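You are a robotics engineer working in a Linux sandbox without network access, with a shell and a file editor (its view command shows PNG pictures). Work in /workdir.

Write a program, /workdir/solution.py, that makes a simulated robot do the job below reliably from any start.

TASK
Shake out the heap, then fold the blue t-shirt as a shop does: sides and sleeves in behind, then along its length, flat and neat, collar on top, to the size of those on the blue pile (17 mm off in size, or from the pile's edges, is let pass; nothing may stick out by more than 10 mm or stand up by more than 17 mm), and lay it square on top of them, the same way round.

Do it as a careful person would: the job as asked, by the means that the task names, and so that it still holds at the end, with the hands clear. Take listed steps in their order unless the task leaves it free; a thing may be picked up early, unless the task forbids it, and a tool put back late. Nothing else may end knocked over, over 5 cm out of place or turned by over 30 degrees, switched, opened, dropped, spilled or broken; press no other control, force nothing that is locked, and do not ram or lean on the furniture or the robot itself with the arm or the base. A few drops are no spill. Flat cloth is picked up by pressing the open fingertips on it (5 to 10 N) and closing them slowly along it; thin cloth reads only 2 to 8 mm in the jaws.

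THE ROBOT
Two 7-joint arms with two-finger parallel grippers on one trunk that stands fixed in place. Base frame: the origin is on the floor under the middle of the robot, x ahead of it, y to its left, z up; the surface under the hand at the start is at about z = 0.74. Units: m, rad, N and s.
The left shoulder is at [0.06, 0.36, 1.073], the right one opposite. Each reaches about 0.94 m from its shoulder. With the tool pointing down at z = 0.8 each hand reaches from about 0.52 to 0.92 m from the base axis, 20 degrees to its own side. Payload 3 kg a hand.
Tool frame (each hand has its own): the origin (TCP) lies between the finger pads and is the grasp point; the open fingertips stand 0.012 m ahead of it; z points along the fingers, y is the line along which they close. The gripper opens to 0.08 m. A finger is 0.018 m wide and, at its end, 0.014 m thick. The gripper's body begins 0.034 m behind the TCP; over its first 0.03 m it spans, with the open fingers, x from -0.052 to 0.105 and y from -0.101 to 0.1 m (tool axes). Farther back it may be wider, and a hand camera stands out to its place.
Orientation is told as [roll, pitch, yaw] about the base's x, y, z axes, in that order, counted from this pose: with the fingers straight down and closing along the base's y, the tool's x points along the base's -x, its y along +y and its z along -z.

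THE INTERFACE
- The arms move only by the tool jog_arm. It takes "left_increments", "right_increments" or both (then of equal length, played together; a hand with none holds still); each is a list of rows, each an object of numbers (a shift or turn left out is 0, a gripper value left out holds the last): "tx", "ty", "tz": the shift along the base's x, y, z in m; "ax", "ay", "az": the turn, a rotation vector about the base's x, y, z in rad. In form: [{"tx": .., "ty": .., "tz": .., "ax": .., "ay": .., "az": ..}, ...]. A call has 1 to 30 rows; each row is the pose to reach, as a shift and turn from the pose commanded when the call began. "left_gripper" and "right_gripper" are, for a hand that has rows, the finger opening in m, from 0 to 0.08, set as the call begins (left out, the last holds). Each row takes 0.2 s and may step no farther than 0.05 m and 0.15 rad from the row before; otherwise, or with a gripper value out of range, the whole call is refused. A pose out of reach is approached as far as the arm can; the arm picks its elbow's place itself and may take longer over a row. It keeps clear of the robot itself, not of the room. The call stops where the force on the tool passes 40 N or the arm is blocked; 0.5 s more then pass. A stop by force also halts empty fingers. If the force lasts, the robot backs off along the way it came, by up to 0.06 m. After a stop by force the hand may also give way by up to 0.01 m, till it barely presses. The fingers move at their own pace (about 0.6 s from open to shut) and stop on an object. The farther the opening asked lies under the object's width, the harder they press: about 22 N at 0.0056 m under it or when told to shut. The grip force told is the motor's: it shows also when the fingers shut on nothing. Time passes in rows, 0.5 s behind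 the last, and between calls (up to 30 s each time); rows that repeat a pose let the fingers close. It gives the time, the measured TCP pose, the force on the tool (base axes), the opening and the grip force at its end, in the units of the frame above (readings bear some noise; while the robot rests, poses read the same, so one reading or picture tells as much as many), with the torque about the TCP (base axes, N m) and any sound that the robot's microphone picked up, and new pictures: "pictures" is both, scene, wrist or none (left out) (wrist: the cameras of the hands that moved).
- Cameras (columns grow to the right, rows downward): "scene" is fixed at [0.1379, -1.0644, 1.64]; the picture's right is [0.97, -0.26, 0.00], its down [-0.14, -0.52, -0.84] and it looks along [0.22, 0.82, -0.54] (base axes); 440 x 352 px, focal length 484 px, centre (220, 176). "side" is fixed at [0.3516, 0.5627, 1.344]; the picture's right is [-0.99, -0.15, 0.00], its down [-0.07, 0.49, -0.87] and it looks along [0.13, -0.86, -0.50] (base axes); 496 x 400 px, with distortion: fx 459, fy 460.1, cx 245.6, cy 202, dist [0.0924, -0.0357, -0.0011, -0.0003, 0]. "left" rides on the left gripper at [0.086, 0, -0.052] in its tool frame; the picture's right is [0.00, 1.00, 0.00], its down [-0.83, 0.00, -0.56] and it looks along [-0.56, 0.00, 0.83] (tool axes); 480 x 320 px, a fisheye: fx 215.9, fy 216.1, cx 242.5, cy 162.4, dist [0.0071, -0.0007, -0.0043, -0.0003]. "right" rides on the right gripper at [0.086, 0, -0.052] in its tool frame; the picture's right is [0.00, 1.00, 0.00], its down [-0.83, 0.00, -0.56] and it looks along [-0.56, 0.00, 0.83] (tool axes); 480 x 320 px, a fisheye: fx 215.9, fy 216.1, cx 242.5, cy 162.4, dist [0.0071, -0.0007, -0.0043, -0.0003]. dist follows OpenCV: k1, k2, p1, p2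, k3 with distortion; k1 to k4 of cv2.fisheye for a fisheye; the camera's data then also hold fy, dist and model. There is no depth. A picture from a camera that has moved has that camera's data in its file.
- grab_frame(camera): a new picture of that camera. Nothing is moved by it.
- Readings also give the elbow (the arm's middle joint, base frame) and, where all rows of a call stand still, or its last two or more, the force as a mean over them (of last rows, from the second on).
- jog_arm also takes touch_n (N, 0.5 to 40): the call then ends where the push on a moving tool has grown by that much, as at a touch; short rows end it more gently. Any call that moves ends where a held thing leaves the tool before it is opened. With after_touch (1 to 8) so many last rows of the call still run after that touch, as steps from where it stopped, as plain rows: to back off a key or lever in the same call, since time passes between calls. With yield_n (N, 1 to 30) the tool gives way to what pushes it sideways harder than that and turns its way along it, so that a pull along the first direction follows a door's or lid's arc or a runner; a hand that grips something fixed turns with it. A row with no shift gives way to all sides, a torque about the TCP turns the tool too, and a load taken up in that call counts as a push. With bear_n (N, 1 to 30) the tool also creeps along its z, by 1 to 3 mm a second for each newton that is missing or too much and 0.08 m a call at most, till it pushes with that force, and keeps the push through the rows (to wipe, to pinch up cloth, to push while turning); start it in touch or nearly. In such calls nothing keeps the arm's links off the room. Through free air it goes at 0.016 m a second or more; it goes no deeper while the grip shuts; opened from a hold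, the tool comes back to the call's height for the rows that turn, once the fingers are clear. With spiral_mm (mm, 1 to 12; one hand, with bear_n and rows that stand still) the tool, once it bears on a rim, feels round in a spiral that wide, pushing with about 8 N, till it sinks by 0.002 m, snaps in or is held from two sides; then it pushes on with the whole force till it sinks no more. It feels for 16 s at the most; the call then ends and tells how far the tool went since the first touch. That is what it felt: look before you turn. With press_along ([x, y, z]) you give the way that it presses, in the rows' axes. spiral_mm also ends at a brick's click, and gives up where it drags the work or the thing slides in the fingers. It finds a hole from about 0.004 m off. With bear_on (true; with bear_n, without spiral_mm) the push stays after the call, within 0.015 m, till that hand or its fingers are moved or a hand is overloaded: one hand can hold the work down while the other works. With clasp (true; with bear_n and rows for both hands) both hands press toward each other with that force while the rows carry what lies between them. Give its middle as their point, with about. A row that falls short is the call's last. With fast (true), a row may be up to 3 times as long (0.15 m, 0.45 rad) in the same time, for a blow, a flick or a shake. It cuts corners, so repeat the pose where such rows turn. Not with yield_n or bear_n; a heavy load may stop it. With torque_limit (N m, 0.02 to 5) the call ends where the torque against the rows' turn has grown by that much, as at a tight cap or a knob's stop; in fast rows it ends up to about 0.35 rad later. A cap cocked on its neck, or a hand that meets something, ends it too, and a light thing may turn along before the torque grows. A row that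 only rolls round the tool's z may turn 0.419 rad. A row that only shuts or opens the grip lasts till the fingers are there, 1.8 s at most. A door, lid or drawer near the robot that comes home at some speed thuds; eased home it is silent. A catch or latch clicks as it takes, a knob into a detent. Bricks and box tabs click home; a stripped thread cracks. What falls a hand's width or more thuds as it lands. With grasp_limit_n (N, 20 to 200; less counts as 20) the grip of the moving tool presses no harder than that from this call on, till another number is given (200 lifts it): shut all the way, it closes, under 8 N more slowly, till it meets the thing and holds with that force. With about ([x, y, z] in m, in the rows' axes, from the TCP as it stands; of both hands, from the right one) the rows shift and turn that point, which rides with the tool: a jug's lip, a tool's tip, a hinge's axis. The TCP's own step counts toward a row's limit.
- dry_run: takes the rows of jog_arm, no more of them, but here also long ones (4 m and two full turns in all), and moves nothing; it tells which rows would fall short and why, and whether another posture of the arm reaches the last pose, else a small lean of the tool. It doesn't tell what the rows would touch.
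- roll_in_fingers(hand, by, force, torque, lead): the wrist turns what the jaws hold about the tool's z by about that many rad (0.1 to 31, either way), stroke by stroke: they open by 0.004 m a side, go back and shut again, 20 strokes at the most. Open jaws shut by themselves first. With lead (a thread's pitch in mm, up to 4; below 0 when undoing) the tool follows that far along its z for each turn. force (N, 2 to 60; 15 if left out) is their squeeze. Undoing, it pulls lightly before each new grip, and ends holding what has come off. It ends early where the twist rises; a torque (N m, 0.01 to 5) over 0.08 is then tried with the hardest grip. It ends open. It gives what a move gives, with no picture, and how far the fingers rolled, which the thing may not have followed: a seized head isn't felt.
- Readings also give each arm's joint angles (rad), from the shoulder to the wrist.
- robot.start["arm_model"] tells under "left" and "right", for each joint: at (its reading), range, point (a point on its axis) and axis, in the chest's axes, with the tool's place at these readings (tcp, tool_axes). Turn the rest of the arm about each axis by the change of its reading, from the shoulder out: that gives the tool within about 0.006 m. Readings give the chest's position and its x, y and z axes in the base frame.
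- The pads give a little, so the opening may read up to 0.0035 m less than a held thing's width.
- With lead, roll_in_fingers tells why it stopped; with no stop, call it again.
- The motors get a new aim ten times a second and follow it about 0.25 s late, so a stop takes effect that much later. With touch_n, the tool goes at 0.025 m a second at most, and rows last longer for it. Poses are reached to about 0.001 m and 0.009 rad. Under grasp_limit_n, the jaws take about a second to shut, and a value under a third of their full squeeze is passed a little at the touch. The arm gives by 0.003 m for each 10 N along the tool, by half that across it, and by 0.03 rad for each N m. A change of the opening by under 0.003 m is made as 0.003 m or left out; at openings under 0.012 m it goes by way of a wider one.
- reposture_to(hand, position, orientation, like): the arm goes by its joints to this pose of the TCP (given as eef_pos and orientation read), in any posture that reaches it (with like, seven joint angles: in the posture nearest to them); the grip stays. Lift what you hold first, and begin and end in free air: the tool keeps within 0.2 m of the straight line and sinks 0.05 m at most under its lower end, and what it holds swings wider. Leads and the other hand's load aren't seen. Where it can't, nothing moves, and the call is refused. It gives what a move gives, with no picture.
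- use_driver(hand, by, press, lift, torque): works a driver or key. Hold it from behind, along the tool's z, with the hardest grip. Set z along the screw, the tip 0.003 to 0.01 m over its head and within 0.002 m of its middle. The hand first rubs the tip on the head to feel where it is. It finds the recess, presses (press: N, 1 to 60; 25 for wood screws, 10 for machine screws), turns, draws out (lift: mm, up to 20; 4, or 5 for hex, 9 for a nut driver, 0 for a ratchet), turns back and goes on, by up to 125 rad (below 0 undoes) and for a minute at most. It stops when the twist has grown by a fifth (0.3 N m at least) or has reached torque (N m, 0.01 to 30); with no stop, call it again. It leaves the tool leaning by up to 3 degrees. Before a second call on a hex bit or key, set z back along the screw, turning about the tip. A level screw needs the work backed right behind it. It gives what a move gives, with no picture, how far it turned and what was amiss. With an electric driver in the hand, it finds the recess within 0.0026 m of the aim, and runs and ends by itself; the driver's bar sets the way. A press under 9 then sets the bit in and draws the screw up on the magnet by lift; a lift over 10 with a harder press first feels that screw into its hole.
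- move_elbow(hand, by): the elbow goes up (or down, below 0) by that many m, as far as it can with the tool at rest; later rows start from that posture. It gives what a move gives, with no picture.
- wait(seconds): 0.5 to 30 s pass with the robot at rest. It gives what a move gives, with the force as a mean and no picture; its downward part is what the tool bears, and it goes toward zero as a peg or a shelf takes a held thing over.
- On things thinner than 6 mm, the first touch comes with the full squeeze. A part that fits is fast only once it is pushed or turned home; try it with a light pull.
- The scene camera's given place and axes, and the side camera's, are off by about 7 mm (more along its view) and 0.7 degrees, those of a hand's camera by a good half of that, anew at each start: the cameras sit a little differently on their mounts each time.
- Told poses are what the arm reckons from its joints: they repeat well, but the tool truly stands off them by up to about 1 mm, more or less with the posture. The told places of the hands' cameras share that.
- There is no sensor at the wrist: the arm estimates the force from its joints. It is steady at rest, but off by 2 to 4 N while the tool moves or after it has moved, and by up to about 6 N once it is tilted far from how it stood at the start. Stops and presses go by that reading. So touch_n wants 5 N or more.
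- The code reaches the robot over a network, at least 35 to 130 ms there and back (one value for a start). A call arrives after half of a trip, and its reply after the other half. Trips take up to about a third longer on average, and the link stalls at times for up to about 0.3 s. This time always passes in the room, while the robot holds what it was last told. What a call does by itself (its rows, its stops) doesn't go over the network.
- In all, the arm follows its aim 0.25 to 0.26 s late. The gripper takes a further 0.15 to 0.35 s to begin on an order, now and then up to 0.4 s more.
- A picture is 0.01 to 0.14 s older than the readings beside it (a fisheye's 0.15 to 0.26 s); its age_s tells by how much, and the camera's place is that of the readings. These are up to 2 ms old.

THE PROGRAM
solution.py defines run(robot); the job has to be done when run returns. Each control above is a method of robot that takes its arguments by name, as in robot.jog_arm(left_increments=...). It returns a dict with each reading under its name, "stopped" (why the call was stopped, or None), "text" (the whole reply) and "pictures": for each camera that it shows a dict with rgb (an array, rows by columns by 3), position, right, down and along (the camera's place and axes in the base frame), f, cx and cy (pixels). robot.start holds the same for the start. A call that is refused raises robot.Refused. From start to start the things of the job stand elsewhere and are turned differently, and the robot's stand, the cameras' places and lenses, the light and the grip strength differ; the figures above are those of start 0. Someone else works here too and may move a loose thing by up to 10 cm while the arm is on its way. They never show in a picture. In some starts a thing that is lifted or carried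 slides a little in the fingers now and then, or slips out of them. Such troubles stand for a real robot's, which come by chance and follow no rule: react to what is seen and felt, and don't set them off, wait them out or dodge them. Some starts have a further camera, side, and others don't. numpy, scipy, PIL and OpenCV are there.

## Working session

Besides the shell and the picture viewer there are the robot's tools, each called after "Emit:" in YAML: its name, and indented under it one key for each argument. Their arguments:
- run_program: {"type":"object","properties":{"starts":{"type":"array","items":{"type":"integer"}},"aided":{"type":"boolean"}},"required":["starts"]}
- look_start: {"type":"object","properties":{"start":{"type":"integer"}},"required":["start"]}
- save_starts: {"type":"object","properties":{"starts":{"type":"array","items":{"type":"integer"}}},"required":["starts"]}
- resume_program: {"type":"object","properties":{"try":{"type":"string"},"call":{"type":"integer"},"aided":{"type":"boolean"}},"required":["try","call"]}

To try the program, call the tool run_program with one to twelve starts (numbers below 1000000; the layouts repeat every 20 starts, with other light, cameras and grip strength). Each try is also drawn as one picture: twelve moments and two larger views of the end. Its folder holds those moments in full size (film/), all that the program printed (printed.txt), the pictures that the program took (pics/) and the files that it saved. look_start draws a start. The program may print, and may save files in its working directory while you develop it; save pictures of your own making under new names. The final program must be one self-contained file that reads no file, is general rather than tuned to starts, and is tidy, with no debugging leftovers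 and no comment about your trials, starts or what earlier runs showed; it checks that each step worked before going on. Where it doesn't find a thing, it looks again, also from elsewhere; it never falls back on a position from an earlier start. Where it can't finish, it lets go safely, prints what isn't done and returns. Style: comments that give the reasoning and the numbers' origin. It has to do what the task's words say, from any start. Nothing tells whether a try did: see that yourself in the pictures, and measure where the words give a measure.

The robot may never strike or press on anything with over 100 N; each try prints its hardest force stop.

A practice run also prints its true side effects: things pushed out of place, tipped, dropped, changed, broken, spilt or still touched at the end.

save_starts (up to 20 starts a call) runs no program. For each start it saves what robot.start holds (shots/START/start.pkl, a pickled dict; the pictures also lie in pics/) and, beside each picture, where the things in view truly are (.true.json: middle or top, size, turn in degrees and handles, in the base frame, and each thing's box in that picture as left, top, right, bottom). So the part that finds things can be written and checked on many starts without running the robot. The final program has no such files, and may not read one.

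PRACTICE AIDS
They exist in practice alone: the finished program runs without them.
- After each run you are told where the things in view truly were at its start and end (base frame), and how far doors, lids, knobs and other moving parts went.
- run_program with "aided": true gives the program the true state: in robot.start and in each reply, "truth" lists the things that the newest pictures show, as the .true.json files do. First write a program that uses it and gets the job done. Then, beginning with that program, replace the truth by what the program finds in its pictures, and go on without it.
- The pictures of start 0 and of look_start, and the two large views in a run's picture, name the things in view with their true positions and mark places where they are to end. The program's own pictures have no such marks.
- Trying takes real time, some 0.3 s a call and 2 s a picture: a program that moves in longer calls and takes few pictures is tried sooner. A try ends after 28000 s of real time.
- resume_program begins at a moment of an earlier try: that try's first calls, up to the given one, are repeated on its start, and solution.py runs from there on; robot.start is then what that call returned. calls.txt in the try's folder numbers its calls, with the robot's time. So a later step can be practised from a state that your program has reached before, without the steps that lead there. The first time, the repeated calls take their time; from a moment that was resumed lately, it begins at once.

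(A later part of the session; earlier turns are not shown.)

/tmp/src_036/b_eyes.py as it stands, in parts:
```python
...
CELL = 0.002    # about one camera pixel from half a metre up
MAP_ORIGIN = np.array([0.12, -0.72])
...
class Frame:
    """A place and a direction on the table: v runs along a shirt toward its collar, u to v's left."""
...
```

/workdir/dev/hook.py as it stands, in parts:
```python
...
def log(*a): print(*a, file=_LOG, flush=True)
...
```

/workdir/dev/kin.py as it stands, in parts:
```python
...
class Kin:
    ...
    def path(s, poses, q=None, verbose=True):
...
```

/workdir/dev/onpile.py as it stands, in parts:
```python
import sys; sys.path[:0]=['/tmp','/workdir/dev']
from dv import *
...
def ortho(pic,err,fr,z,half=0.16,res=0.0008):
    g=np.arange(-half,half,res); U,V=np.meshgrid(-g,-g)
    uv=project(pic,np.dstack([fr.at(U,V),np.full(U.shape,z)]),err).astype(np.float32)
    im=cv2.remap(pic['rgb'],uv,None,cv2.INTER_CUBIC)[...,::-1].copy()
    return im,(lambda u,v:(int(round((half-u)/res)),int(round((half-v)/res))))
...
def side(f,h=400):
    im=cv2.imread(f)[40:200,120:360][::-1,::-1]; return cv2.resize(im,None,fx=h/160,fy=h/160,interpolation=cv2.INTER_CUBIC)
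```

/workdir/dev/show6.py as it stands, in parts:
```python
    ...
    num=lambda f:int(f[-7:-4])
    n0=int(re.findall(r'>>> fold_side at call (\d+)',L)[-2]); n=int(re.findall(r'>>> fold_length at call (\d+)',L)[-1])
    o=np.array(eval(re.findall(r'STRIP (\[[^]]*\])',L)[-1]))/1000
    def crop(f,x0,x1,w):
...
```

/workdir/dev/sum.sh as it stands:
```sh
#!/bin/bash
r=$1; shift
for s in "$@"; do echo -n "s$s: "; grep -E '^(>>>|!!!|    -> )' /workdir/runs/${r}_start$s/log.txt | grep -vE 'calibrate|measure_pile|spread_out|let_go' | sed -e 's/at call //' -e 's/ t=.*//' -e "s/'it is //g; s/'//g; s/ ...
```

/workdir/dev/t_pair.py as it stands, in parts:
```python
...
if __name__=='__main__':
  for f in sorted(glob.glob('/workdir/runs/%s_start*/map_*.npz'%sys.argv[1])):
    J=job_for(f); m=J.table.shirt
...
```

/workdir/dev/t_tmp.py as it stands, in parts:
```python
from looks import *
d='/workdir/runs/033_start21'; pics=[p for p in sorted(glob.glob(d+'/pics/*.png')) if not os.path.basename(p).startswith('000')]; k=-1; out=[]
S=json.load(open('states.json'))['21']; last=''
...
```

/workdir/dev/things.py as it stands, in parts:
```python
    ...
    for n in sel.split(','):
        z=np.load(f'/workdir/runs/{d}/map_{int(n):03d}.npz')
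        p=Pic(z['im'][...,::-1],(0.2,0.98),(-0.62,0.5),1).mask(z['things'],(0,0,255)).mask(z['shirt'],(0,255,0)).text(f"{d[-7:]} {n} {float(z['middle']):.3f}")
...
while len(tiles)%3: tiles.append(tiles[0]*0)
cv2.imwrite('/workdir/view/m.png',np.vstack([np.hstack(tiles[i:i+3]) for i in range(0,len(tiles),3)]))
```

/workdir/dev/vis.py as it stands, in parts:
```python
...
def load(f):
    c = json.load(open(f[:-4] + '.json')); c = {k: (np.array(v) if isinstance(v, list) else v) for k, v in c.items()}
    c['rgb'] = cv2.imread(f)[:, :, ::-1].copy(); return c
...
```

Emit:
run_program:
  starts: [80,81,82,83,84,85,86,87,88,89]
  aided: false

```text
start 80: the program ran to its end; ended at 871 s after 434 calls; force stops 1, the hardest at 47 N; side effects: none; picture: runs/036_start80/film.png
truly, at the start (base frame, m): blue t-shirt middle [0.42, -0.087, 0.774], its own corners (two of the hem, then the upper outer ends) [[0.409, -0.121, 0.741], [0.398, -0.063, 0.742], [0.411, 0.025, 0.741], [0.463, -0.14, 0.741]], the middle of its top edge [0.415, -0.063, 0.797], 18% lying open; folded blue t-shirt middle [0.438, -0.314, 0.771], turned -75.0 degrees; folded blue t-shirt middle [0.448, -0.302, 0.75], turned -77.0 degrees; icing bottle middle [0.468, -0.59, 0.791], turned -90.0 degrees; icing bottle middle [0.388, -0.59, 0.791], turned -90.0 degrees; icing bottle middle [0.548, -0.59, 0.791], turned -90.0 degrees; washing basket middle [0.773, -0.37, 0.777], turned -90.0 degrees
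truly, at the end (base frame, m): blue t-shirt middle [0.471, 0.019, 0.781], its own corners (two of the hem, then the upper outer ends) [[0.504, 0.101, 0.743], [0.428, 0.058, 0.741], [0.519, -0.037, 0.741], [0.458, 0.054, 0.824]], the middle of its top edge [0.449, -0.044, 0.746], 15% lying open; folded blue t-shirt middle [0.438, -0.314, 0.771], turned -75.0 degrees; striped tea towel middle [0.607, 0.504, 0.767], its own corners [[0.62, 0.646, 0.766], [0.542, 0.504, 0.745], [0.688, 0.402, 0.747], [0.677, 0.488, 0.745]], 20% lying open; folded blue t-shirt middle [0.448, -0.302, 0.75], turned -77.0 degrees; towel tray middle [0.593, 0.495, 0.752], turned -90.0 degrees; small dropper bottle middle [0.348, 0.411, 0.773], turned -65.0 degrees; colour holder middle [0.418, 0.495, 0.753], turned -90.0 degrees
cut short for real time

start 81: the program ran to its end; ended at 728 s after 376 calls; force stops 0; side effects: none; picture: runs/036_start81/film.png
truly, at the start (base frame, m): blue t-shirt middle [0.464, -0.082, 0.776], its own corners (two of the hem, then the upper outer ends) [[0.529, -0.082, 0.742], [0.469, -0.088, 0.741], [0.427, 0.013, 0.741], [0.517, -0.158, 0.746]], the middle of its top edge [0.376, -0.081, 0.75], 19% lying open; folded blue t-shirt middle [0.46, -0.351, 0.771], turned -90.0 degrees; folded blue t-shirt middle [0.47, -0.348, 0.75], turned -93.0 degrees; icing bottle middle [0.598, -0.59, 0.791], turned -90.0 degrees; icing bottle middle [0.518, -0.59, 0.791], turned -90.0 degrees; washing basket middle [0.785, -0.333, 0.777], turned -93.0 degrees; icing bottle middle [0.438, -0.59, 0.791], turned -90.0 degrees; grass nozzle middle [0.548, -0.66, 0.756], turned -90.0 degrees; star nozzle middle [0.488, -0.66, 0.759],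 turned -90.0 degrees; round nozzle middle [0.428, -0.66, 0.758], turned -90.0 degrees
truly, at the end (base frame, m): blue t-shirt middle [0.459, -0.345, 0.794], its own corners (two of the hem, then the upper outer ends) [[0.552, -0.319, 0.787], [0.536, -0.383, 0.785], [0.5, -0.314, 0.798], [0.495, -0.352, 0.794]], the middle of its top edge [0.565, -0.342, 0.783], 27% lying open; small dropper bottle middle [0.398, 0.411, 0.773], turned -65.0 degrees; folded blue t-shirt middle [0.46, -0.351, 0.771], turned -90.0 degrees; small dropper bottle middle [0.398, 0.495, 0.773], turned -115.0 degrees; small dropper bottle middle [0.358, 0.453, 0.773], turned -90.0 degrees; small dropper bottle middle [0.358, 0.369, 0.773], turned -115.0 degrees; colour holder middle [0.468, 0.495, 0.753], turned -90.0 degrees; folded blue t-shirt middle [0.47, -0.348, 0.75], turned -93.0 degrees; icing bottle middle [0.438, -0.59, 0.791], turned -90.0 degrees; small dropper bottle middle [0.358, 0.537, 0.773], turned -65.0 degrees; icing bottle middle [0.518, -0.59, 0.791], turned -90.0 degrees; small dropper bottle middle [0.398, 0.579, 0.773], turned -90.0 degrees; icing bottle middle [0.598, -0.59, 0.791], turned -90.0 degrees; small dropper bottle middle [0.358, 0.621, 0.773], turned -115.0 degrees; striped tea towel middle [0.657, 0.504, 0.767], its own corners [[0.67, 0.646, 0.766], [0.592, 0.504, 0.745], [0.738, 0.402, 0.747], [0.727, 0.488, 0.745]], 20% lying open; towel tray middle [0.643, 0.495, 0.752], turned -90.0 degrees
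The shirt lies folded on the pile.

start 82: the program ran to its end; ended at 1108 s after 582 calls; force stops 0; side effects: none; picture: runs/036_start82/film.png
truly, at the start (base frame, m): blue t-shirt middle [0.414, -0.082, 0.776], its own corners (two of the hem, then the upper outer ends) [[0.479, -0.082, 0.742], [0.419, -0.088, 0.741], [0.377, 0.013, 0.741], [0.467, -0.158, 0.746]], the middle of its top edge [0.326, -0.081, 0.75], 19% lying open; folded blue t-shirt middle [0.445, -0.357, 0.771], turned -78.0 degrees; folded blue t-shirt middle [0.456, -0.344, 0.75], turned -81.0 degrees; washing basket middle [0.737, -0.358, 0.777], turned -91.0 degrees; icing bottle middle [0.468, -0.59, 0.791], turned -90.0 degrees; icing bottle middle [0.548, -0.59, 0.791], turned -90.0 degrees; icing bottle middle [0.388, -0.59, 0.791], turned -90.0 degrees
truly, at the end (base frame, m): blue t-shirt middle [0.434, -0.356, 0.793], its own corners (two of the hem, then the upper outer ends) [[0.498, -0.305, 0.793], [0.491, -0.392, 0.79], [0.481, -0.35, 0.792], [0.472, -0.375, 0.789]], the middle of its top edge [0.551, -0.335, 0.783], 30% lying open; folded blue t-shirt middle [0.445, -0.357, 0.771], turned -78.0 degrees; small dropper bottle middle [0.348, 0.411, 0.773], turned -65.0 degrees; small dropper bottle middle [0.348, 0.495, 0.773], turned -115.0 degrees; folded blue t-shirt middle [0.456, -0.344, 0.75], turned -81.0 degrees; colour holder middle [0.418, 0.495, 0.753], turned -90.0 degrees; icing bottle middle [0.468, -0.59, 0.791], turned -90.0 degrees; small dropper bottle middle [0.308, 0.453, 0.773], turned -90.0 degrees; small dropper bottle middle [0.308, 0.369, 0.773], turned -115.0 degrees; icing bottle middle [0.388, -0.59, 0.791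], turned -90.0 degrees; icing bottle middle [0.548, -0.59, 0.791], turned -90.0 degrees; striped tea towel middle [0.607, 0.504, 0.767], its own corners [[0.62, 0.646, 0.766], [0.542, 0.504, 0.745], [0.688, 0.402, 0.747], [0.677, 0.488, 0.745]], 20% lying open; small dropper bottle middle [0.308, 0.537, 0.773], turned -65.0 degrees; small dropper bottle middle [0.348, 0.579, 0.773], turned -90.0 degrees; towel tray middle [0.593, 0.495, 0.752], turned -90.0 degrees; small dropper bottle middle [0.308, 0.621, 0.773], turned -115.0 degrees
Beginning anew: the shirt is not folded to the pile's width.
The shirt lies folded on the pile.

start 83: the program ran to its end; ended at 458 s after 266 calls; force stops 0; side effects: none; picture: runs/036_start83/film.png
truly, at the start (base frame, m): blue t-shirt middle [0.512, -0.063, 0.774], its own corners (two of the hem, then the upper outer ends) [[0.523, -0.029, 0.741], [0.534, -0.087, 0.742], [0.521, -0.175, 0.741], [0.469, -0.01, 0.741]], the middle of its top edge [0.517, -0.087, 0.797], 18% lying open; folded blue t-shirt middle [0.572, -0.302, 0.771], turned -102.0 degrees; folded blue t-shirt middle [0.581, -0.304, 0.75], turned -104.0 degrees; icing bottle middle [0.488, -0.59, 0.791], turned -90.0 degrees; icing bottle middle [0.568, -0.59, 0.791], turned -90.0 degrees; icing bottle middle [0.648, -0.59, 0.791], turned -90.0 degrees; small dropper bottle middle [0.408, 0.369, 0.773], turned -115.0 degrees; small dropper bottle middle [0.448, 0.411, 0.773], turned -65.0 degrees; washing basket middle [0.859, -0.371, 0.777], turned -92.0 degrees
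truly, at the end (base frame, m): blue t-shirt middle [0.564, -0.301, 0.793], its own corners (two of the hem, then the upper outer ends) [[0.655, -0.272, 0.789], [0.623, -0.368, 0.793], [0.617, -0.267, 0.795], [0.584, -0.297, 0.786]], the middle of its top edge [0.675, -0.334, 0.787], 29% lying open; small dropper bottle middle [0.448, 0.411, 0.773], turned -65.0 degrees; small dropper bottle middle [0.408, 0.453, 0.773], turned -90.0 degrees; small dropper bottle middle [0.408, 0.369, 0.773], turned -115.0 degrees; small dropper bottle middle [0.448, 0.495, 0.773], turned -115.0 degrees; small dropper bottle middle [0.408, 0.537, 0.773], turned -65.0 degrees; colour holder middle [0.518, 0.495, 0.753], turned -90.0 degrees; icing bottle middle [0.488, -0.59, 0.791], turned -90.0 degrees; small dropper bottle middle [0.448, 0.579, 0.773], turned -90.0 degrees; folded blue t-shirt middle [0.572, -0.302, 0.771], turned -102.0 degrees; icing bottle middle [0.568, -0.59, 0.791], turned -90.0 degrees; small dropper bottle middle [0.408, 0.621, 0.773], turned -115.0 degrees; folded blue t-shirt middle [0.581, -0.304, 0.75], turned -104.0 degrees; icing bottle middle [0.648, -0.59, 0.791], turned -90.0 degrees; round nozzle middle [0.478, -0.66, 0.758], turned -90.0 degrees; star nozzle middle [0.538, -0.66, 0.759], turned -90.0 degrees
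The shirt lies folded on the pile.

start 84: the program ran to its end; ended at 745 s after 409 calls; force stops 0; side effects: none; picture: runs/036_start84/film.png
truly, at the start (base frame, m): blue t-shirt middle [0.412, -0.063, 0.774], its own corners (two of the hem, then the upper outer ends) [[0.423, -0.029, 0.741], [0.434, -0.087, 0.742], [0.421, -0.175, 0.741], [0.369, -0.01, 0.741]], the middle of its top edge [0.417, -0.087, 0.797], 18% lying open; folded blue t-shirt middle [0.456, -0.334, 0.771], turned -58.0 degrees; folded blue t-shirt middle [0.462, -0.329, 0.75], turned -60.0 degrees; washing basket middle [0.768, -0.348, 0.777], turned -87.0 degrees; small dropper bottle middle [0.308, 0.369, 0.773], turned -115.0 degrees; small dropper bottle middle [0.348, 0.411, 0.773], turned -65.0 degrees; icing bottle middle [0.548, -0.59, 0.791], turned -90.0 degrees; icing bottle middle [0.468, -0.59, 0.791], turned -90.0 degrees
truly, at the end (base frame, m): blue t-shirt middle [0.444, -0.338, 0.794], its own corners (two of the hem, then the upper outer ends) [[0.504, -0.274, 0.79], [0.515, -0.311, 0.791], [0.432, -0.298, 0.8], [0.477, -0.336, 0.786]], the middle of its top edge [0.53, -0.273, 0.784], 27% lying open; folded blue t-shirt middle [0.459, -0.338, 0.771], turned -58.0 degrees; small dropper bottle middle [0.348, 0.411, 0.773], turned -65.0 degrees; small dropper bottle middle [0.348, 0.495, 0.773], turned -115.0 degrees; colour holder middle [0.418, 0.495, 0.753], turned -90.0 degrees; folded blue t-shirt middle [0.462, -0.329, 0.75], turned -61.0 degrees; small dropper bottle middle [0.308, 0.453, 0.773], turned -90.0 degrees; icing bottle middle [0.468, -0.59, 0.791], turned -90.0 degrees; small dropper bottle middle [0.308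, 0.369, 0.773], turned -115.0 degrees; icing bottle middle [0.388, -0.59, 0.791], turned -90.0 degrees; icing bottle middle [0.548, -0.59, 0.791], turned -90.0 degrees; small dropper bottle middle [0.308, 0.537, 0.773], turned -65.0 degrees; striped tea towel middle [0.607, 0.504, 0.767], its own corners [[0.62, 0.646, 0.766], [0.542, 0.504, 0.745], [0.688, 0.402, 0.747], [0.677, 0.488, 0.745]], 20% lying open; small dropper bottle middle [0.348, 0.579, 0.773], turned -90.0 degrees; towel tray middle [0.593, 0.495, 0.752], turned -90.0 degrees; small dropper bottle middle [0.308, 0.621, 0.773], turned -115.0 degrees
Beginning anew: the shirt is not folded to the pile's width.
The shirt lies folded on the pile.

start 85: the program ran to its end; ended at 466 s after 344 calls; force stops 0; side effects: none; picture: runs/036_start85/film.png
truly, at the start (base frame, m): blue t-shirt middle [0.418, -0.068, 0.776], its own corners (two of the hem, then the upper outer ends) [[0.353, -0.067, 0.742], [0.413, -0.062, 0.741], [0.455, -0.163, 0.741], [0.365, 0.008, 0.746]], the middle of its top edge [0.506, -0.069, 0.75], 19% lying open; folded blue t-shirt middle [0.421, -0.369, 0.771], turned -80.0 degrees; folded blue t-shirt middle [0.432, -0.357, 0.75], turned -83.0 degrees; washing basket middle [0.757, -0.34, 0.777], turned -84.0 degrees; icing bottle middle [0.548, -0.59, 0.791], turned -90.0 degrees; icing bottle middle [0.468, -0.59, 0.791], turned -90.0 degrees; icing bottle middle [0.388, -0.59, 0.791], turned -90.0 degrees
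truly, at the end (base frame, m): blue t-shirt middle [0.415, -0.362, 0.792], its own corners (two of the hem, then the upper outer ends) [[0.486, -0.329, 0.796], [0.516, -0.38, 0.789], [0.438, -0.313, 0.799], [0.416, -0.306, 0.791]], the middle of its top edge [0.523, -0.342, 0.783], 28% lying open; folded blue t-shirt middle [0.421, -0.369, 0.771], turned -80.0 degrees; small dropper bottle middle [0.348, 0.411, 0.773], turned -65.0 degrees; folded blue t-shirt middle [0.432, -0.357, 0.75], turned -83.0 degrees; small dropper bottle middle [0.348, 0.495, 0.773], turned -115.0 degrees; colour holder middle [0.418, 0.495, 0.753], turned -90.0 degrees; small dropper bottle middle [0.308, 0.453, 0.773], turned -90.0 degrees; icing bottle middle [0.468, -0.59, 0.791], turned -90.0 degrees; small dropper bottle middle [0.308, 0.369, 0.773], turned -115.0 degrees; icing bottle middle [0.388, -0.59, 0.791], turned -90.0 degrees; icing bottle middle [0.548, -0.59, 0.791], turned -90.0 degrees; small dropper bottle middle [0.308, 0.537, 0.773], turned -65.0 degrees; striped tea towel middle [0.607, 0.504, 0.767], its own corners [[0.62, 0.646, 0.766], [0.542, 0.504, 0.745], [0.688, 0.402, 0.747], [0.677, 0.488, 0.745]], 20% lying open; small dropper bottle middle [0.348, 0.579, 0.773], turned -90.0 degrees; towel tray middle [0.593, 0.495, 0.752], turned -90.0 degrees; small dropper bottle middle [0.308, 0.621, 0.773], turned -115.0 degrees
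Beginning anew: the shirt stands out over the pile's edge.
Not done: the shirt is not folded on the pile, because the shirt could not be spread out.

start 86: the program ran to its end; ended at 603 s after 309 calls; force stops 1, the hardest at 40 N; side effects: none; picture: runs/036_start86/film.png
truly, at the start (base frame, m): blue t-shirt middle [0.42, -0.087, 0.774], its own corners (two of the hem, then the upper outer ends) [[0.409, -0.121, 0.741], [0.398, -0.063, 0.742], [0.411, 0.025, 0.741], [0.463, -0.14, 0.741]], the middle of its top edge [0.415, -0.063, 0.797], 18% lying open; folded blue t-shirt middle [0.424, -0.343, 0.771], turned -109.0 degrees; folded blue t-shirt middle [0.433, -0.341, 0.75], turned -112.0 degrees; washing basket middle [0.755, -0.323, 0.777], turned -96.0 degrees; icing bottle middle [0.548, -0.59, 0.791], turned -90.0 degrees; icing bottle middle [0.468, -0.59, 0.791], turned -90.0 degrees; icing bottle middle [0.388, -0.59, 0.791], turned -90.0 degrees
truly, at the end (base frame, m): blue t-shirt middle [0.419, -0.337, 0.793], its own corners (two of the hem, then the upper outer ends) [[0.502, -0.338, 0.788], [0.47, -0.41, 0.791], [0.465, -0.298, 0.802], [0.438, -0.326, 0.786]], the middle of its top edge [0.527, -0.365, 0.783], 28% lying open; folded blue t-shirt middle [0.424, -0.343, 0.771], turned -109.0 degrees; small dropper bottle middle [0.348, 0.411, 0.773], turned -65.0 degrees; small dropper bottle middle [0.348, 0.495, 0.773], turned -115.0 degrees; colour holder middle [0.418, 0.495, 0.753], turned -90.0 degrees; folded blue t-shirt middle [0.433, -0.341, 0.75], turned -112.0 degrees; small dropper bottle middle [0.308, 0.453, 0.773], turned -90.0 degrees; icing bottle middle [0.468, -0.59, 0.791],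 turned -90.0 degrees; small dropper bottle middle [0.308, 0.369, 0.773], turned -115.0 degrees; icing bottle middle [0.388, -0.59, 0.791], turned -90.0 degrees; icing bottle middle [0.548, -0.59, 0.791], turned -90.0 degrees; small dropper bottle middle [0.308, 0.537, 0.773], turned -65.0 degrees; striped tea towel middle [0.607, 0.504, 0.767], its own corners [[0.62, 0.646, 0.766], [0.542, 0.504, 0.745], [0.688, 0.402, 0.747], [0.677, 0.488, 0.745]], 20% lying open; small dropper bottle middle [0.348, 0.579, 0.773], turned -90.0 degrees; towel tray middle [0.593, 0.495, 0.752], turned -90.0 degrees; small dropper bottle middle [0.308, 0.621, 0.773], turned -115.0 degrees
The shirt lies folded on the pile.

start 87: the program ran to its end; ended at 452 s after 250 calls; force stops 0; side effects: none; picture: runs/036_start87/film.png
truly, at the start (base frame, m): blue t-shirt middle [0.42, -0.187, 0.774], its own corners (two of the hem, then the upper outer ends) [[0.409, -0.22, 0.741], [0.398, -0.163, 0.742], [0.411, -0.074, 0.741], [0.463, -0.24, 0.741]], the middle of its top edge [0.415, -0.162, 0.797], 18% lying open; folded blue t-shirt middle [0.486, -0.447, 0.771], turned -96.0 degrees; icing bottle middle [0.388, -0.69, 0.791], turned -90.0 degrees; icing bottle middle [0.468, -0.69, 0.791], turned -90.0 degrees; folded blue t-shirt middle [0.496, -0.45, 0.75], turned -98.0 degrees; icing bottle middle [0.548, -0.69, 0.791], turned -90.0 degrees; star nozzle middle [0.438, -0.76, 0.759], turned -90.0 degrees; round nozzle middle [0.378, -0.76, 0.758], turned -90.0 degrees; grass nozzle middle [0.498, -0.76, 0.756], turned -90.0 degrees; washing basket middle [0.759, -0.439, 0.777], turned -92.0 degrees
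truly, at the end (base frame, m): blue t-shirt middle [0.48, -0.439, 0.793], its own corners (two of the hem, then the upper outer ends) [[0.545, -0.448, 0.79], [0.554, -0.499, 0.787], [0.508, -0.43, 0.805], [0.499, -0.404, 0.791]], the middle of its top edge [0.597, -0.43, 0.783], 28% lying open; folded blue t-shirt middle [0.486, -0.447, 0.771], turned -96.0 degrees; small dropper bottle middle [0.348, 0.395, 0.773], turned -115.0 degrees; colour holder middle [0.418, 0.395, 0.753], turned -90.0 degrees; small dropper bottle middle [0.348, 0.479, 0.773], turned -90.0 degrees; folded blue t-shirt middle [0.496, -0.45, 0.75], turned -98.0 degrees; small dropper bottle middle [0.308, 0.437, 0.773], turned -65.0 degrees; small dropper bottle middle [0.348, 0.311, 0.773], turned -65.0 degrees; small dropper bottle middle [0.308, 0.353, 0.773], turned -90.0 degrees; striped tea towel middle [0.607, 0.404, 0.767], its own corners [[0.62, 0.546, 0.766], [0.542, 0.404, 0.745], [0.688, 0.302, 0.747], [0.677, 0.388, 0.745]], 20% lying open; small dropper bottle middle [0.308, 0.521, 0.773], turned -115.0 degrees; towel tray middle [0.593, 0.395, 0.752], turned -90.0 degrees; small dropper bottle middle [0.308, 0.269, 0.773], turned -115.0 degrees; icing bottle middle [0.468, -0.69, 0.791], turned -90.0 degrees; icing bottle middle [0.388, -0.69, 0.791], turned -90.0 degrees; icing bottle middle [0.548, -0.69, 0.791], turned -90.0 degrees
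The shirt lies folded on the pile.

start 88: the program ran to its end; ended at 953 s after 491 calls; force stops 0; side effects: none; picture: runs/036_start88/film.png
truly, at the start (base frame, m): blue t-shirt middle [0.47, -0.087, 0.774], its own corners (two of the hem, then the upper outer ends) [[0.459, -0.121, 0.741], [0.448, -0.063, 0.742], [0.461, 0.025, 0.741], [0.513, -0.14, 0.741]], the middle of its top edge [0.465, -0.063, 0.797], 18% lying open; folded blue t-shirt middle [0.498, -0.374, 0.771], turned -91.0 degrees; folded blue t-shirt middle [0.508, -0.372, 0.75], turned -94.0 degrees; icing bottle middle [0.518, -0.59, 0.791], turned -90.0 degrees; icing bottle middle [0.598, -0.59, 0.791], turned -90.0 degrees; icing bottle middle [0.438, -0.59, 0.791], turned -90.0 degrees; small dropper bottle middle [0.358, 0.369, 0.773], turned -115.0 degrees; small dropper bottle middle [0.398, 0.411, 0.773], turned -65.0 degrees; light switch rocker middle [0.934, -0.55, 1.193], turned to 7.0 degrees (shut -7.0, open 7.0); grass nozzle middle [0.548, -0.66, 0.756], turned -90.0 degrees; star nozzle middle [0.488, -0.66, 0.759], turned -90.0 degrees; washing basket middle [0.802, -0.325, 0.777], turned -83.0 degrees
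truly, at the end (base frame, m): blue t-shirt middle [0.669, 0.132, 0.75], its own corners (two of the hem, then the upper outer ends) [[0.473, 0.317, 0.746], [0.756, 0.272, 0.753], [0.72, -0.065, 0.768], [0.727, 0.279, 0.762]], the middle of its top edge [0.646, 0.038, 0.755], 46% lying open; striped tea towel middle [0.657, 0.504, 0.767], its own corners [[0.67, 0.646, 0.766], [0.592, 0.504, 0.745], [0.738, 0.402, 0.747], [0.727, 0.488, 0.745]], 20% lying open; folded blue t-shirt middle [0.498, -0.374, 0.771], turned -91.0 degrees; towel tray middle [0.643, 0.495, 0.752], turned -90.0 degrees; small dropper bottle middle [0.398, 0.411, 0.773], turned -65.0 degrees; folded blue t-shirt middle [0.508, -0.372, 0.75], turned -94.0 degrees; colour holder middle [0.468, 0.495, 0.753], turned -90.0 degrees; small dropper bottle middle [0.398, 0.495, 0.773], turned -115.0 degrees; small dropper bottle middle [0.358, 0.369, 0.773], turned -115.0 degrees; washing basket middle [0.802, -0.325, 0.777], turned -83.0 degrees
truly, parts that move: light switch rocker turns from -7 (shut) to 7 (open) degrees: 7 at the start, 7 to 7 on the way, 7 at the end
Beginning anew: the shirt is not folded to the pile's width.
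cut short for real time

start 89: the program ran to its end; ended at 1029 s after 529 calls; force stops 1, the hardest at 40 N; side effects: none; picture: runs/036_start89/film.png
truly, at the start (base frame, m): blue t-shirt middle [0.412, -0.063, 0.774], its own corners (two of the hem, then the upper outer ends) [[0.423, -0.029, 0.741], [0.434, -0.087, 0.742], [0.421, -0.175, 0.741], [0.369, -0.01, 0.741]], the middle of its top edge [0.417, -0.087, 0.797], 18% lying open; folded blue t-shirt middle [0.491, -0.343, 0.771], turned -93.0 degrees; folded blue t-shirt middle [0.501, -0.343, 0.75], turned -96.0 degrees; icing bottle middle [0.468, -0.59, 0.791], turned -90.0 degrees; washing basket middle [0.762, -0.326, 0.777], turned -92.0 degrees; icing bottle middle [0.388, -0.59, 0.791], turned -90.0 degrees; icing bottle middle [0.548, -0.59, 0.791], turned -90.0 degrees
truly, at the end (base frame, m): blue t-shirt middle [0.585, 0.057, 0.747], its own corners (two of the hem, then the upper outer ends) [[0.477, 0.123, 0.748], [0.745, 0.239, 0.742], [0.478, 0.249, 0.746], [0.567, -0.222, 0.752]], the middle of its top edge [0.444, -0.007, 0.743], 60% lying open; folded blue t-shirt middle [0.491, -0.343, 0.771], turned -93.0 degrees; striped tea towel middle [0.607, 0.504, 0.767], its own corners [[0.62, 0.646, 0.766], [0.542, 0.504, 0.745], [0.688, 0.402, 0.747], [0.677, 0.488, 0.745]], 20% lying open; folded blue t-shirt middle [0.501, -0.343, 0.75], turned -96.0 degrees; towel tray middle [0.593, 0.495, 0.752], turned -90.0 degrees; small dropper bottle middle [0.348, 0.411, 0.773], turned -65.0 degrees; colour holder middle [0.418, 0.495, 0.753], turned -90.0 degrees; washing basket middle [0.762, -0.326, 0.777], turned -92.0 degrees; small dropper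 bottle middle [0.348, 0.495, 0.773], turned -115.0 degrees
Beginning anew: the shirt stands out over the pile's edge.
cut short for real time
```

```bash
cd /workdir; dev/sum.sh 036 80 81 82 83 84 85 86 87 88 89 | cut -c1-2500
```

```text
s80: shake_out 28|span 0.455|cuffs 70|span 0.372|U 85|turn_over 88|no pair|cuffs 88|span 0.329|U -9|turn_over 106|span 0.301|D 177|notflat 0 [11, 15] [163, 231] hem [7, 2]|cuffs 121|span 0.417|U -4|turn_over 138|span 0.270|D -176|flat 3 [7, 8] [180, 245] hem [1, 4]|open_sleeve 154|flat 10 [6, 8] [182, 243] hem [3, 7]|open_sleeve 161|notflat 11 [5, 6] [178, 245] hem [6, 4]|shake_out 164|span 0.455|cuffs 191|span 0.410|U 81|turn_over 207|span 0.302|U -94|turn_over 223|no pair|cuffs 223|span 0.380|U 7|turn_over 240|span 0.302|U 179|turn_over 255|no pair|shake_out 255|span 0.454|cuffs 282|span 0.394|cuffs 298|span 0.455|cuffs 314|span 0.451|cuffs 330|span 0.454|shake_out 346|span 0.456|cuffs 385|span 0.415|cuffs 401|span 0.454|cuffs 418|!!! stretch 425: a move was stopped: stopped in row 5 (right hand): the held thing left th|!!! cuffs 425: a move was stopped: stopped in row 5 (right hand): the held thing left the |!!! out of time|t=870.3 real=7685
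s81: shake_out 29|span 0.455|cuffs 67|span 0.454|D -9|notflat 174 [29, 64] [238, 245] hem [115, 100]|cuffs 84|no pair|shake_out 84|span 0.454|cuffs 111|span 0.403|U 81|turn_over 128|span 0.302|cuffs 143|span 0.371|cuffs 160|span 0.455|D 2|notflat -179 [35, 65] [243, 225] hem [110, 117]|shake_out 176|span 0.455|cuffs 204|span 0.414|U 2|turn_over 221|span 0.301|D 177|flat 1 [5, 7] [199, 241] hem [9, 3]|open_sleeve 236|notflat 13 [5, 11] [214, 246] hem [23, 3]|cuffs 243|span 0.454|U -6|turn_over 258|span 0.302|D -177|flat 2 [4, 9] [226, 241] hem [-1, 2]|open_sleeve 273|flat 6 [4, 6] [240, 248] hem [15, 0]|fold_sides 281|fold_side 281|push_in 292|fold_side 308|push_in 319|fold_length 336|stack 350|inspect_stack 368|t=727.7 real=6048
s82: shake_out 29|span 0.454|cuffs 67|span 0.455|D 2|notflat -178 [26, 55] [241, 255] hem [100, 100]|cuffs 83|no pair|shake_out 83|span 0.455|cuffs 113|span 0.454|U -4|turn_over 129|span 0.302|U 180|turn_over 144|no pair|cuffs 144|no pair|shake_out 144|span 0.454|cuffs 175|span 0.424|D -74|notflat 83 [34, 55] [189, 113] hem [-30, 71]|cuffs 191|no pair|shake_out 191|span 0.454|cuffs 219|span 0.395|U -4|turn_over 235|span 0.302|D 178|notflat -1 [10, 21] [194, 236] hem [4, -4]|cuffs 251|span 0.454|U -4|turn_over 267|span 0.300|D -179|flat 1 [4, 6] [212, 242] hem [-1, 0]|open_sleeve 283|flat 2 [3, 4] [224, 247] hem [8, 1]|fold_sides 291|fold_side 291|push_in 302|fold_side 318|push_in 329|!!! require 356: the shirt is not folded to the piles width|!!! fold_sides 356: the shirt is not folded to the piles width|shake_out 360|span 0.454|cuffs 403|span 0.388|U -7|turn_over 419|span 0.254|D 178|notflat -1 [6, 7] [225, 194] hem [46, 40]|cuffs 436|span 0.453|U -2|turn_over 452|span 0.302|D 176|flat -2 [3, 7] [237, 208] hem [6, -6]|open_sleeve 467|flat -2 [3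, 7] [238, 246] hem [6, -4]|fold_sides 474|fold_side 474|push_in 485|fold_side 513|push_in 524|fold_length 540|stack 557|inspect_stack 574|t=1107.8 real=8781
s83: shake_out 29|span 0.454|cuffs 70|span 0.455|cuffs 86|span 0.453|U 6|turn_over 102|span 0.301|D -179|flat 1 [4, 6] [194, 199] hem [-2, -1]|open_sleeve 120|open_sleeve 123|flat 2 [3, 5] [228, 246] hem [5, 3]|fold_sides 134|fold_side 134|push_in 148|fold_side 179|push_in 193|fold_length 224|stack 241|inspect_stack 258|t=457.9 real=4102
s84: shake_out 29|span 0.455|cuffs 67|span 0.454|U -1|turn_over 83|span 0.301|D -180|flat 2 [5, 9] [198, 239] hem [6, -3]|open_sleeve 99|flat 3 [4, 7] [248, 243] hem [14, -6]|fold_sides 107|fold_side 107|push_in 119|fold_side 136|push_in 148|!!! require 175: the shirt is not folded to the piles width|!!! fold_sides 175: the shirt is not folded to the piles width|shake_out 180|span 0.454|cuffs 221|span 0.416|U 9|turn_over 238|span 0.301|D -179|flat -1 [6, 9] [194, 184] hem [1, -3]|open_sleeve 253|open_sleeve 256|flat -13 [6, 12] [238, 195] hem [4, 4]|open_sleeve 263|flat -14 [5, 12] [240, 193] hem [2, 7]|cuffs 266|span 0.453|U -6|turn_over 282|span 0.302|D -177|flat 3 [2, 6] [239, 212] hem [3, 8]|open_sleeve 297|flat -5 [3, 6] [248, 217] hem [7, 4]|fold_sides 304|fold_side 304|push_in 315|fold_side 331|push_in 342|fold_length 367|stack 384|inspect_stack 401|t=745.1 real=5856
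s85: shake_out 29|span 0.455|U -23|turn_over 69|span 0.301|D 177|flat -1 [3, 4] [242, 250] hem [8, -2]|fold_sides 85|fold_side 85|push_in 97|fold_side 114|push_in 126|fold_length 153|stack 167|inspect_stack 185|!!! require 188: the shirt stands out over the piles edge|!!! inspect_stack 188: the shirt stands out over the piles edge|shake_out 198|!!! shake_out 198: no edge of the shirt can be reached|shake_out 202|!!! shake_out 202: no edge of the shirt can be reached|shake_out 209|!!! shake_out 209: no edge of the shirt can be reached|shake_out 216|!!! shake_out 216: no edge of the shirt can be reached|shake_out 223|!!! shake_out 223: no edge of the shirt can be reached|shake_out 230|!!! shake_out 230: no edge of the shirt can be reached|shake_out 237|!!! shake_out 237: no edge of the shirt can be reached|shake_out 244|!!! shake_out 244: no edge of the shirt can be reached|shake_out 251|!!! shake_out 251: no edge of the shirt can be reached|shake_out 258|!!! shake_out 258: no edge of the shirt can be reached|shake_out 265|!!! shake_out 265: no edge of the shirt can be reached|shake_out 272|!!! shake_out 272: no edge of the shirt can be reached|shake_out 279|!!! shake_out 279: no edge of the shirt can be reached|shake_out 286|!!! shake_out 286: no edge of the shirt can be reached|shake_out 293|!!! shake_out 293: no edge of the shirt can be reached|shake_out 300|!!! shake_out 300: no edge of the shirt can be reached|shake_out 304|!!! shake_out 304: no edge of the shirt can be reached|shake_out 311|!!! shake_out 311: no edge of the shirt can be reached|shake_out 315|!!! shake_out 315: no edge of the shirt can be reached|shake_out 319|!!! shake_out 319: no edge of the shirt can be reached|shake_out 323|!!! shake_out 323: no edge of the shirt can be reached|shake_out 330|!!! shake_out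 330: no edge of the shirt can be reached|shake_out 334|!!! shake_out 334: no edge of the shirt can be reached|shake_out 341|!!! shake_out 341: no edge of the shirt can be reached|t=466.0 real=3310
s86: shake_out 28|span 0.455|cuffs 70|!!! stretch 78: a move was stopped: stopped in row 4 (right hand): the force on the tool c|!!! cuffs 78: a move was stopped: stopped in row 4 (right hand): the force on the tool cha|cuffs 86|no pair|shake_out 86|span 0.454|cuffs 124|span 0.455|D -4|notflat 178 [23, 54] [242, 255] hem [103, 92]|cuffs 140|no pair|shake_out 140|span 0.455|cuffs 168|span 0.454|U 0|turn_over 184|span 0.301|D 175|flat -2 [4, 7] [241, 198] hem [11, -4]|open_sleeve 199|flat -1 [3, 7] [240, 239] hem [15, -4]|fold_sides 206|fold_side 206|push_in 217|fold_side 233|push_in 244|fold_length 269|stack 283|inspect_stack 301|t=602.7 real=5338
s87: shake_out 28|span 0.455|cuffs 67|span 0.454|D -2|notflat -178 [26, 62] [250, 234] hem [108, 97]|cuffs 82|no pair|shake_out 82|span 0.456|cuffs 109|span 0.454|U 4|turn_over 126|span 0.301|D -177|flat 2 [4, 7] [223, 243] hem [-2, 4]|open_sleeve 141|flat 4 [3, 5] [233, 248] hem [6, 2]|fold_sides 148|fold_side 148|push_in 159|fold_side 175|push_in 186|fold_length 211|stack 225|inspect_stack 242|t=451.9 real=3978
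s88: shake_out 30|span 0.453|cuffs 70|span 0.455|D -8|notflat 175 [42, 77] [228, 257] hem [127, 112]|cuffs 85|no pair|shake_out 85|span 0.454|cuffs 111|span 0.388|U -10|turn_over 128|span 0.301|D -177|notflat 1 [7, 9] [168, 239] hem [12, 25]|cuffs 143|span 0.452|U 7|turn_over 159|span 0.301|D -178|flat 1 [3, 4] [220, 248] hem [-4, 4]|open_sleeve 174|notflat 12 [3, 5] [231, 248] hem [5, 2]|shake_out 181|span 0.455|cuffs 209|span 0.455|U 1|turn_over 224|span 0.302|D -176|flat 2 [3, 4] [242, 199] hem [-4, 3]|open_sleeve 239|flat 2 [3, 4] [241, 247] hem [-1, 6]|fold_sides 246|fold_side 246|push_in 257|fold_side 273|push_in 287|!!! require 315: the shirt is not folded to the piles width|!!! fold_sides 315: the shirt is not folded to the piles width|shake_out 322|span 0.454|cuffs 361|span 0.381|cuffs 378|span 0.455|cuffs 394|span 0.369|U -114|turn_over 411|no pair|cuffs 411|no pair|shake_out 411|span 0.455|cuffs 442|span 0.393|cuffs 458|span 0.455|cuffs 474|span 0.390|!!! out of time|t=953.0 real=7696
s89: shake_out 29|span 0.455|cuffs 68|span 0.366|U -10|turn_over 85|span 0.300|D 178|flat 1 [3, 6] [216, 239] hem [14, 4]|open_sleeve 100|notflat 15 [5, 7] [213, 244] hem [17, 9]|cuffs 107|span 0.454|U 1|turn_over 122|span 0.302|D -177|flat 2 [3, 7] [222, 242] hem [2, 9]|open_sleeve 138|notflat 13 [7, 9] [231, 246] hem [17, 8]|shake_out 147|span 0.454|cuffs 173|span 0.455|U 3|turn_over 189|span 0.302|D 180|flat 2 [3, 6] [242, 210] hem [9, 8]|open_sleeve 204|flat 2 [3, 6] [243, 251] hem [9, 11]|fold_sides 211|fold_side 211|push_in 222|fold_side 238|push_in 249|fold_length 276|stack 293|inspect_stack 310|!!! require 313: the shirt stands out over the piles edge|!!! inspect_stack 313: the shirt stands out over the piles edge|shake_out 325|span 0.424|cuffs 370|span 0.347|cuffs 387|span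 0.424|cuffs 403|no pair|shake_out 403|span 0.454|cuffs 442|span 0.395|cuffs 459|span 0.455|cuffs 474|!!! cuffs 479: a move was stopped: stopped in row 4 (right hand): the held thing left the |cuffs 488|no pair|shake_out 488|span 0.454|!!! out of time|t=1028.9 real=8070
```

```bash
cd /workdir; for s in 81 82 83 84 85 86 87 88 89; do echo "== $s"; grep -hE "OVER|STRIP|PACKET|FOLD|ONPILE|fault|EMBLEM" runs/036_start$s/log.txt | cut -c1-200; done
```

```text
== 81
    OVER tip [139, 15] home [157, 15] line 99 end [36, 39] yaw off 0
    OVER tip [234, 298] home [240, 316] line 99 end [-42, 328] yaw off 0
    OVER tip [-150, 1] home [-157, 1] line 99 end [-39, 25] yaw off 0
    OVER tip [-245, 313] home [-245, 316] line 101 end [41, 328] yaw off 30
    STRIP [792, 62] width 174 [146, 151, 155, 159, 162, 163, 163, 163, 165, 166, 167, 168, 174, 178, 180, 181, 180] off [-1, -1, 0, 0, 1, 1, 1, 1, 0, 0, -1, -2, -1, 0, 0, 0, 1]
    PACKET [-85, 88, -1, 198]
    FOLD [594, 37] 7.5 width 170 at v [-1, 200] skew -0.2
    EMBLEM 0 [3, -30] [2, -32]
    EMBLEM 0.02 [4, -28] [2, -32]
    ONPILE [-90, 103, -105, 115]
== 82
    OVER tip [150, 8] home [157, 8] line 99 end [41, 38] yaw off 30
    OVER tip [216, 321] home [224, 316] line 99 end [-26, 324] yaw off 0
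    OVER tip [-152, 3] home [-157, 3] line 99 end [-39, 26] yaw off 0
    OVER tip [-235, 318] home [-244, 316] line 104 end [-20, 317] yaw off -30
    OVER tip [152, 6] home [157, 6] line 99 end [48, 39] yaw off 0
    OVER tip [235, 301] home [238, 316] line 99 end [-38, 328] yaw off 0
    OVER tip [137, 34] home [157, 34] line 99 end [41, 54] yaw off 0
    OVER tip [-146, -6] home [-157, -6] line 99 end [-36, 20] yaw off 0
    OVER tip [-238, 306] home [-245, 316] line 105 end [35, 327] yaw off -15
    STRIP [748, 5] width 172 [168, 177, 181, 185, 187, 185, 180, 178, 173, 177, 174, 171, 171, 172, 174, 172, 169] off [2, 0, 1, 0, -2, -2, -1, 1, 3, 0, -1, -2, -2, -1, 1, 1, 2]
    PACKET [-99, 98, -3, 225]
    FOLD [562, 11] -3.7 width 196 at v [3, 186] skew -1.0
    EMBLEM 0 [2, -31] [2, -32]
    EMBLEM 0.02 [9, -21] [2, -32]
    ONPILE [-99, 102, -115, 120]
== 83
    OVER tip [137, 5] home [157, 5] line 100 end [37, 31] yaw off 0
    OVER tip [228, 302] home [228, 316] line 100 end [-23, 324] yaw off 30
    OVER tip [-157, 2] home [-157, 2] line 100 end [-41, 23] yaw off 0
    OVER tip [-220, 312] home [-245, 316] line 105 end [29, 327] yaw off -30
    STRIP [842, 57] width 165 [157, 162, 166, 169, 171, 170, 171, 171, 171, 169, 167, 165, 166, 165, 165, 162, 162] off [1, 1, 0, 0, 0, -1, -1, 0, -1, -1, -1, 1, 0, 0, 1, 1, 0]
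    PACKET [-93, 95, -3, 221]
    FOLD [646, 53] 1.5 width 184 at v [-4, 195] skew -0.9
    EMBLEM 0 [3, -32] [2, -32]
    EMBLEM 0.02 [-5, -28] [2, -32]
    ONPILE [-105, 99, -109, 113]
== 84
    OVER tip [152, 14] home [157, 14] line 99 end [35, 38] yaw off 0
    OVER tip [240, 309] home [245, 316] line 99 end [-47, 327] yaw off 0
    OVER tip [-138, -6] home [-157, -6] line 97 end [-30, 19] yaw off 0
    OVER tip [-222, 299] home [-245, 316] line 97 end [43, 326] yaw off 0
    OVER tip [144, 7] home [157, 7] line 99 end [37, 30] yaw off 0
    OVER tip [231, 312] home [245, 316] line 99 end [-48, 323] yaw off 0
    OVER tip [-158, -2] home [-157, -2] line 90 end [-20, 22] yaw off 0
    OVER tip [-185, 321] home [-217, 316] line 90 end [38, 327] yaw off 15
    STRIP [748, 47] width 174 [150, 156, 158, 162, 166, 170, 174, 175, 173, 175, 174, 173, 174, 174, 176, 174, 170] off [2, 0, 0, 0, 1, 0, -1, -1, -1, -1, -1, -1, -1, 0, 1, 1, 0]
    PACKET [-94, 93, -1, 218]
    FOLD [554, 55] -4.7 width 186 at v [0, 194] skew -2.6
    EMBLEM 0 [2, -28] [0, -31]
    EMBLEM 0.02 [17, -35] [0, -31]
    ONPILE [-86, 102, -113, 105]
== 85
    OVER tip [155, 8] home [157, 8] line 99 end [40, 30] yaw off 0
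    OVER tip [236, 313] home [242, 316] line 99 end [-42, 327] yaw off 0
    OVER tip [-149, -4] home [-157, -4] line 99 end [-36, 22] yaw off 0
    OVER tip [-198, 297] home [-245, 316] line 102 end [33, 329] yaw off -15
    STRIP [753, 67] width 180 [172, 174, 176, 178, 180, 180, 180, 180, 180, 182, 180, 180, 180, 180, 180, 178, 176] off [-2, -1, 1, 2, 1, 0, 0, 0, -1, 0, 1, -2, 0, 0, -1, 0, 1]
    PACKET [-98, 97, -1, 196]
    FOLD [553, 65] 0.5 width 192 at v [6, 200] skew 1.4
    EMBLEM 0 [2, -30] [2, -32]
    EMBLEM 0.02 [6, -29] [2, -32]
    ONPILE [-90, 114, -110, 113]
== 86
    OVER tip [160, 15] home [157, 15] line 100 end [47, 41] yaw off 0
    OVER tip [235, 322] home [240, 316] line 100 end [-38, 327] yaw off 0
    OVER tip [-139, -8] home [-157, -8] line 100 end [-36, 18] yaw off 0
    OVER tip [-200, 295] home [-240, 316] line 102 end [22, 328] yaw off -15
    STRIP [748, 63] width 168 [166, 166, 168, 170, 172, 174, 174, 172, 170, 170, 170, 168, 166, 166, 168, 166, 162] off [0, 0, -1, -1, 0, 0, 0, 1, 1, 1, 0, -1, 0, -1, 0, 0, 0]
    PACKET [-92, 92, -2, 194]
    FOLD [553, 67] -1.9 width 181 at v [1, 195] skew -0.7
    EMBLEM 0 [6, -32] [2, -32]
    EMBLEM 0.02 [5, -25] [2, -32]
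    ONPILE [-96, 107, -112, 117]
== 87
    OVER tip [132, 6] home [157, 6] line 100 end [36, 30] yaw off 0
    OVER tip [226, 328] home [233, 316] line 100 end [-35, 323] yaw off 0
    OVER tip [-156, 0] home [-157, 0] line 94 end [-29, 24] yaw off 0
    OVER tip [-205, 305] home [-245, 316] line 94 end [55, 327] yaw off 0
    STRIP [733, -39] width 179 [169, 175, 179, 181, 182, 183, 183, 182, 184, 180, 179, 178, 179, 181, 181, 179, 175] off [3, 2, 1, 0, -2, -2, -3, -2, 0, 1, 1, 0, -1, 0, 0, 1, 2]
    PACKET [-99, 99, -3, 202]
    FOLD [535, -56] 5.2 width 196 at v [1, 198] skew 0.7
    EMBLEM 0 [2, -31] [2, -31]
    EMBLEM 0.02 [17, -28] [2, -31]
    ONPILE [-92, 107, -110, 118]
== 88
    OVER tip [139, -1] home [157, -1] line 100 end [36, 25] yaw off 0
    OVER tip [238, 311] home [241, 316] line 100 end [-40, 324] yaw off 0
    OVER tip [-154, 2] home [-157, 2] line 100 end [-39, 23] yaw off 0
    OVER tip [-193, 310] home [-245, 316] line 100 end [43, 328] yaw off 0
== 89
    OVER tip [144, 9] home [157, 9] line 99 end [36, 34] yaw off 0
    OVER tip [236, 305] home [243, 316] line 99 end [-44, 328] yaw off 0
    OVER tip [-160, 5] home [-157, 5] line 94 end [-29, 27] yaw off 0
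    OVER tip [-204, 304] home [-245, 316] line 94 end [57, 326] yaw off 0
    STRIP [743, 78] width 178 [157, 160, 162, 163, 167, 169, 172, 175, 176, 177, 176, 177, 178, 183, 185, 185, 184] off [0, 0, 1, 1, 1, 0, -1, 0, 0, -1, -2, -1, -1, 1, 1, 1, 1]
    PACKET [-95, 98, -2, 211]
    FOLD [545, 53] 8.3 width 187 at v [4, 199] skew 2.2
    EMBLEM 0 [4, -33] [2, -32]
    EMBLEM 0.02 [13, -38] [2, -32]
    ONPILE [-90, 108, -114, 104]
```

```bash
cd /workdir; cat > dev/show7.py <<'EOF'
import sys; sys.path[:0]=['/tmp','/workdir/dev']
from onpile import *
import re
rows=[]
for d in sys.argv[1:]:
    d='/workdir/runs/'+d; L=open(d+'/log.txt').read()
    cut=L.rindex('ONPILE'); L0=L[:cut]
    E={h:np.array(v) for h,v in json.loads(re.findall(r'ERROR (.*)',L0)[-1]).items()}; P=json.loads(re.findall(r' PILE (.*)',L0)[-1]); fr=Frame(P['origin'],P['along'])
    fs=sorted(glob.glob(d+'/pics/*.png')); maps=sorted(glob.glob(d+'/map_*.npz'))
    k=len(re.findall(r'\] snap ',L0)); 
    own=[f for f in fs if not os.path.basename(f).startswith('000')]
    num=lambda f:int(f[-7:-4])
    n0=int(re.findall(r'>>> fold_side at call (\d+)',L0)[-2]); n=int(re.findall(r'>>> fold_length at call (\d+)',L0)[-1])
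    o=np.array(eval(re.findall(r'STRIP (\[[^]]*\])',L0)[-1]))/1000
    def crop(f,x0,x1,w):
        im=np.load(f)['im']; r0,r1=(int((x-MAP_ORIGIN[0])/CELL) for x in (x0,x1)); c0,c1=(int((y-MAP_ORIGIN[1])/CELL) for y in (o[1]-w,o[1]+w))
        im=im[r0:r1,c0:c1][::-1,::-1]; return cv2.resize(im,(int(400*im.shape[1]/im.shape[0]),400),interpolation=cv2.INTER_CUBIC)
    a=crop([f for f in maps if num(f)<=n0][-1],o[0]-0.46,o[0]+0.04,0.26)
    b=crop([f for f in maps if num(f)<=n][-1],o[0]-0.46,o[0]+0.04,0.14)
    c=crop([f for f in maps if num(f)>n][0],o[0]-0.25,o[0]+0.07,0.16)
    im,px=ortho(load(own[k-1]),E['right'],fr,0.795)
    cv2.polylines(im,[np.array([px(u,v) for u,v in ((.0945,.1145),(-.0945,.1145),(-.0945,-.1145),(.0945,-.1145))])],True,(0,255,0),1); cv2.putText(im,d[-12:],(2,12),0,0.45,(0,255,255),1)
    s=side(own[-1]) if 'VIEWS' in L else np.zeros((400,600,3),np.uint8)
    rows.append(cv2.resize(np.hstack([a,b,c,im,s]),(2000,392)))
im=np.vstack(rows); cv2.imwrite('/workdir/view/m.png',im)
EOF
ls runs/036_start85/pics | head -8; python3 dev/show7.py 036_start81 036_start84 036_start85 036_start89
```

```text
000_left.json
000_left.png
000_right.json
000_right.png
000_scene.json
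000_scene.png
000_side.json
000_side.png
```

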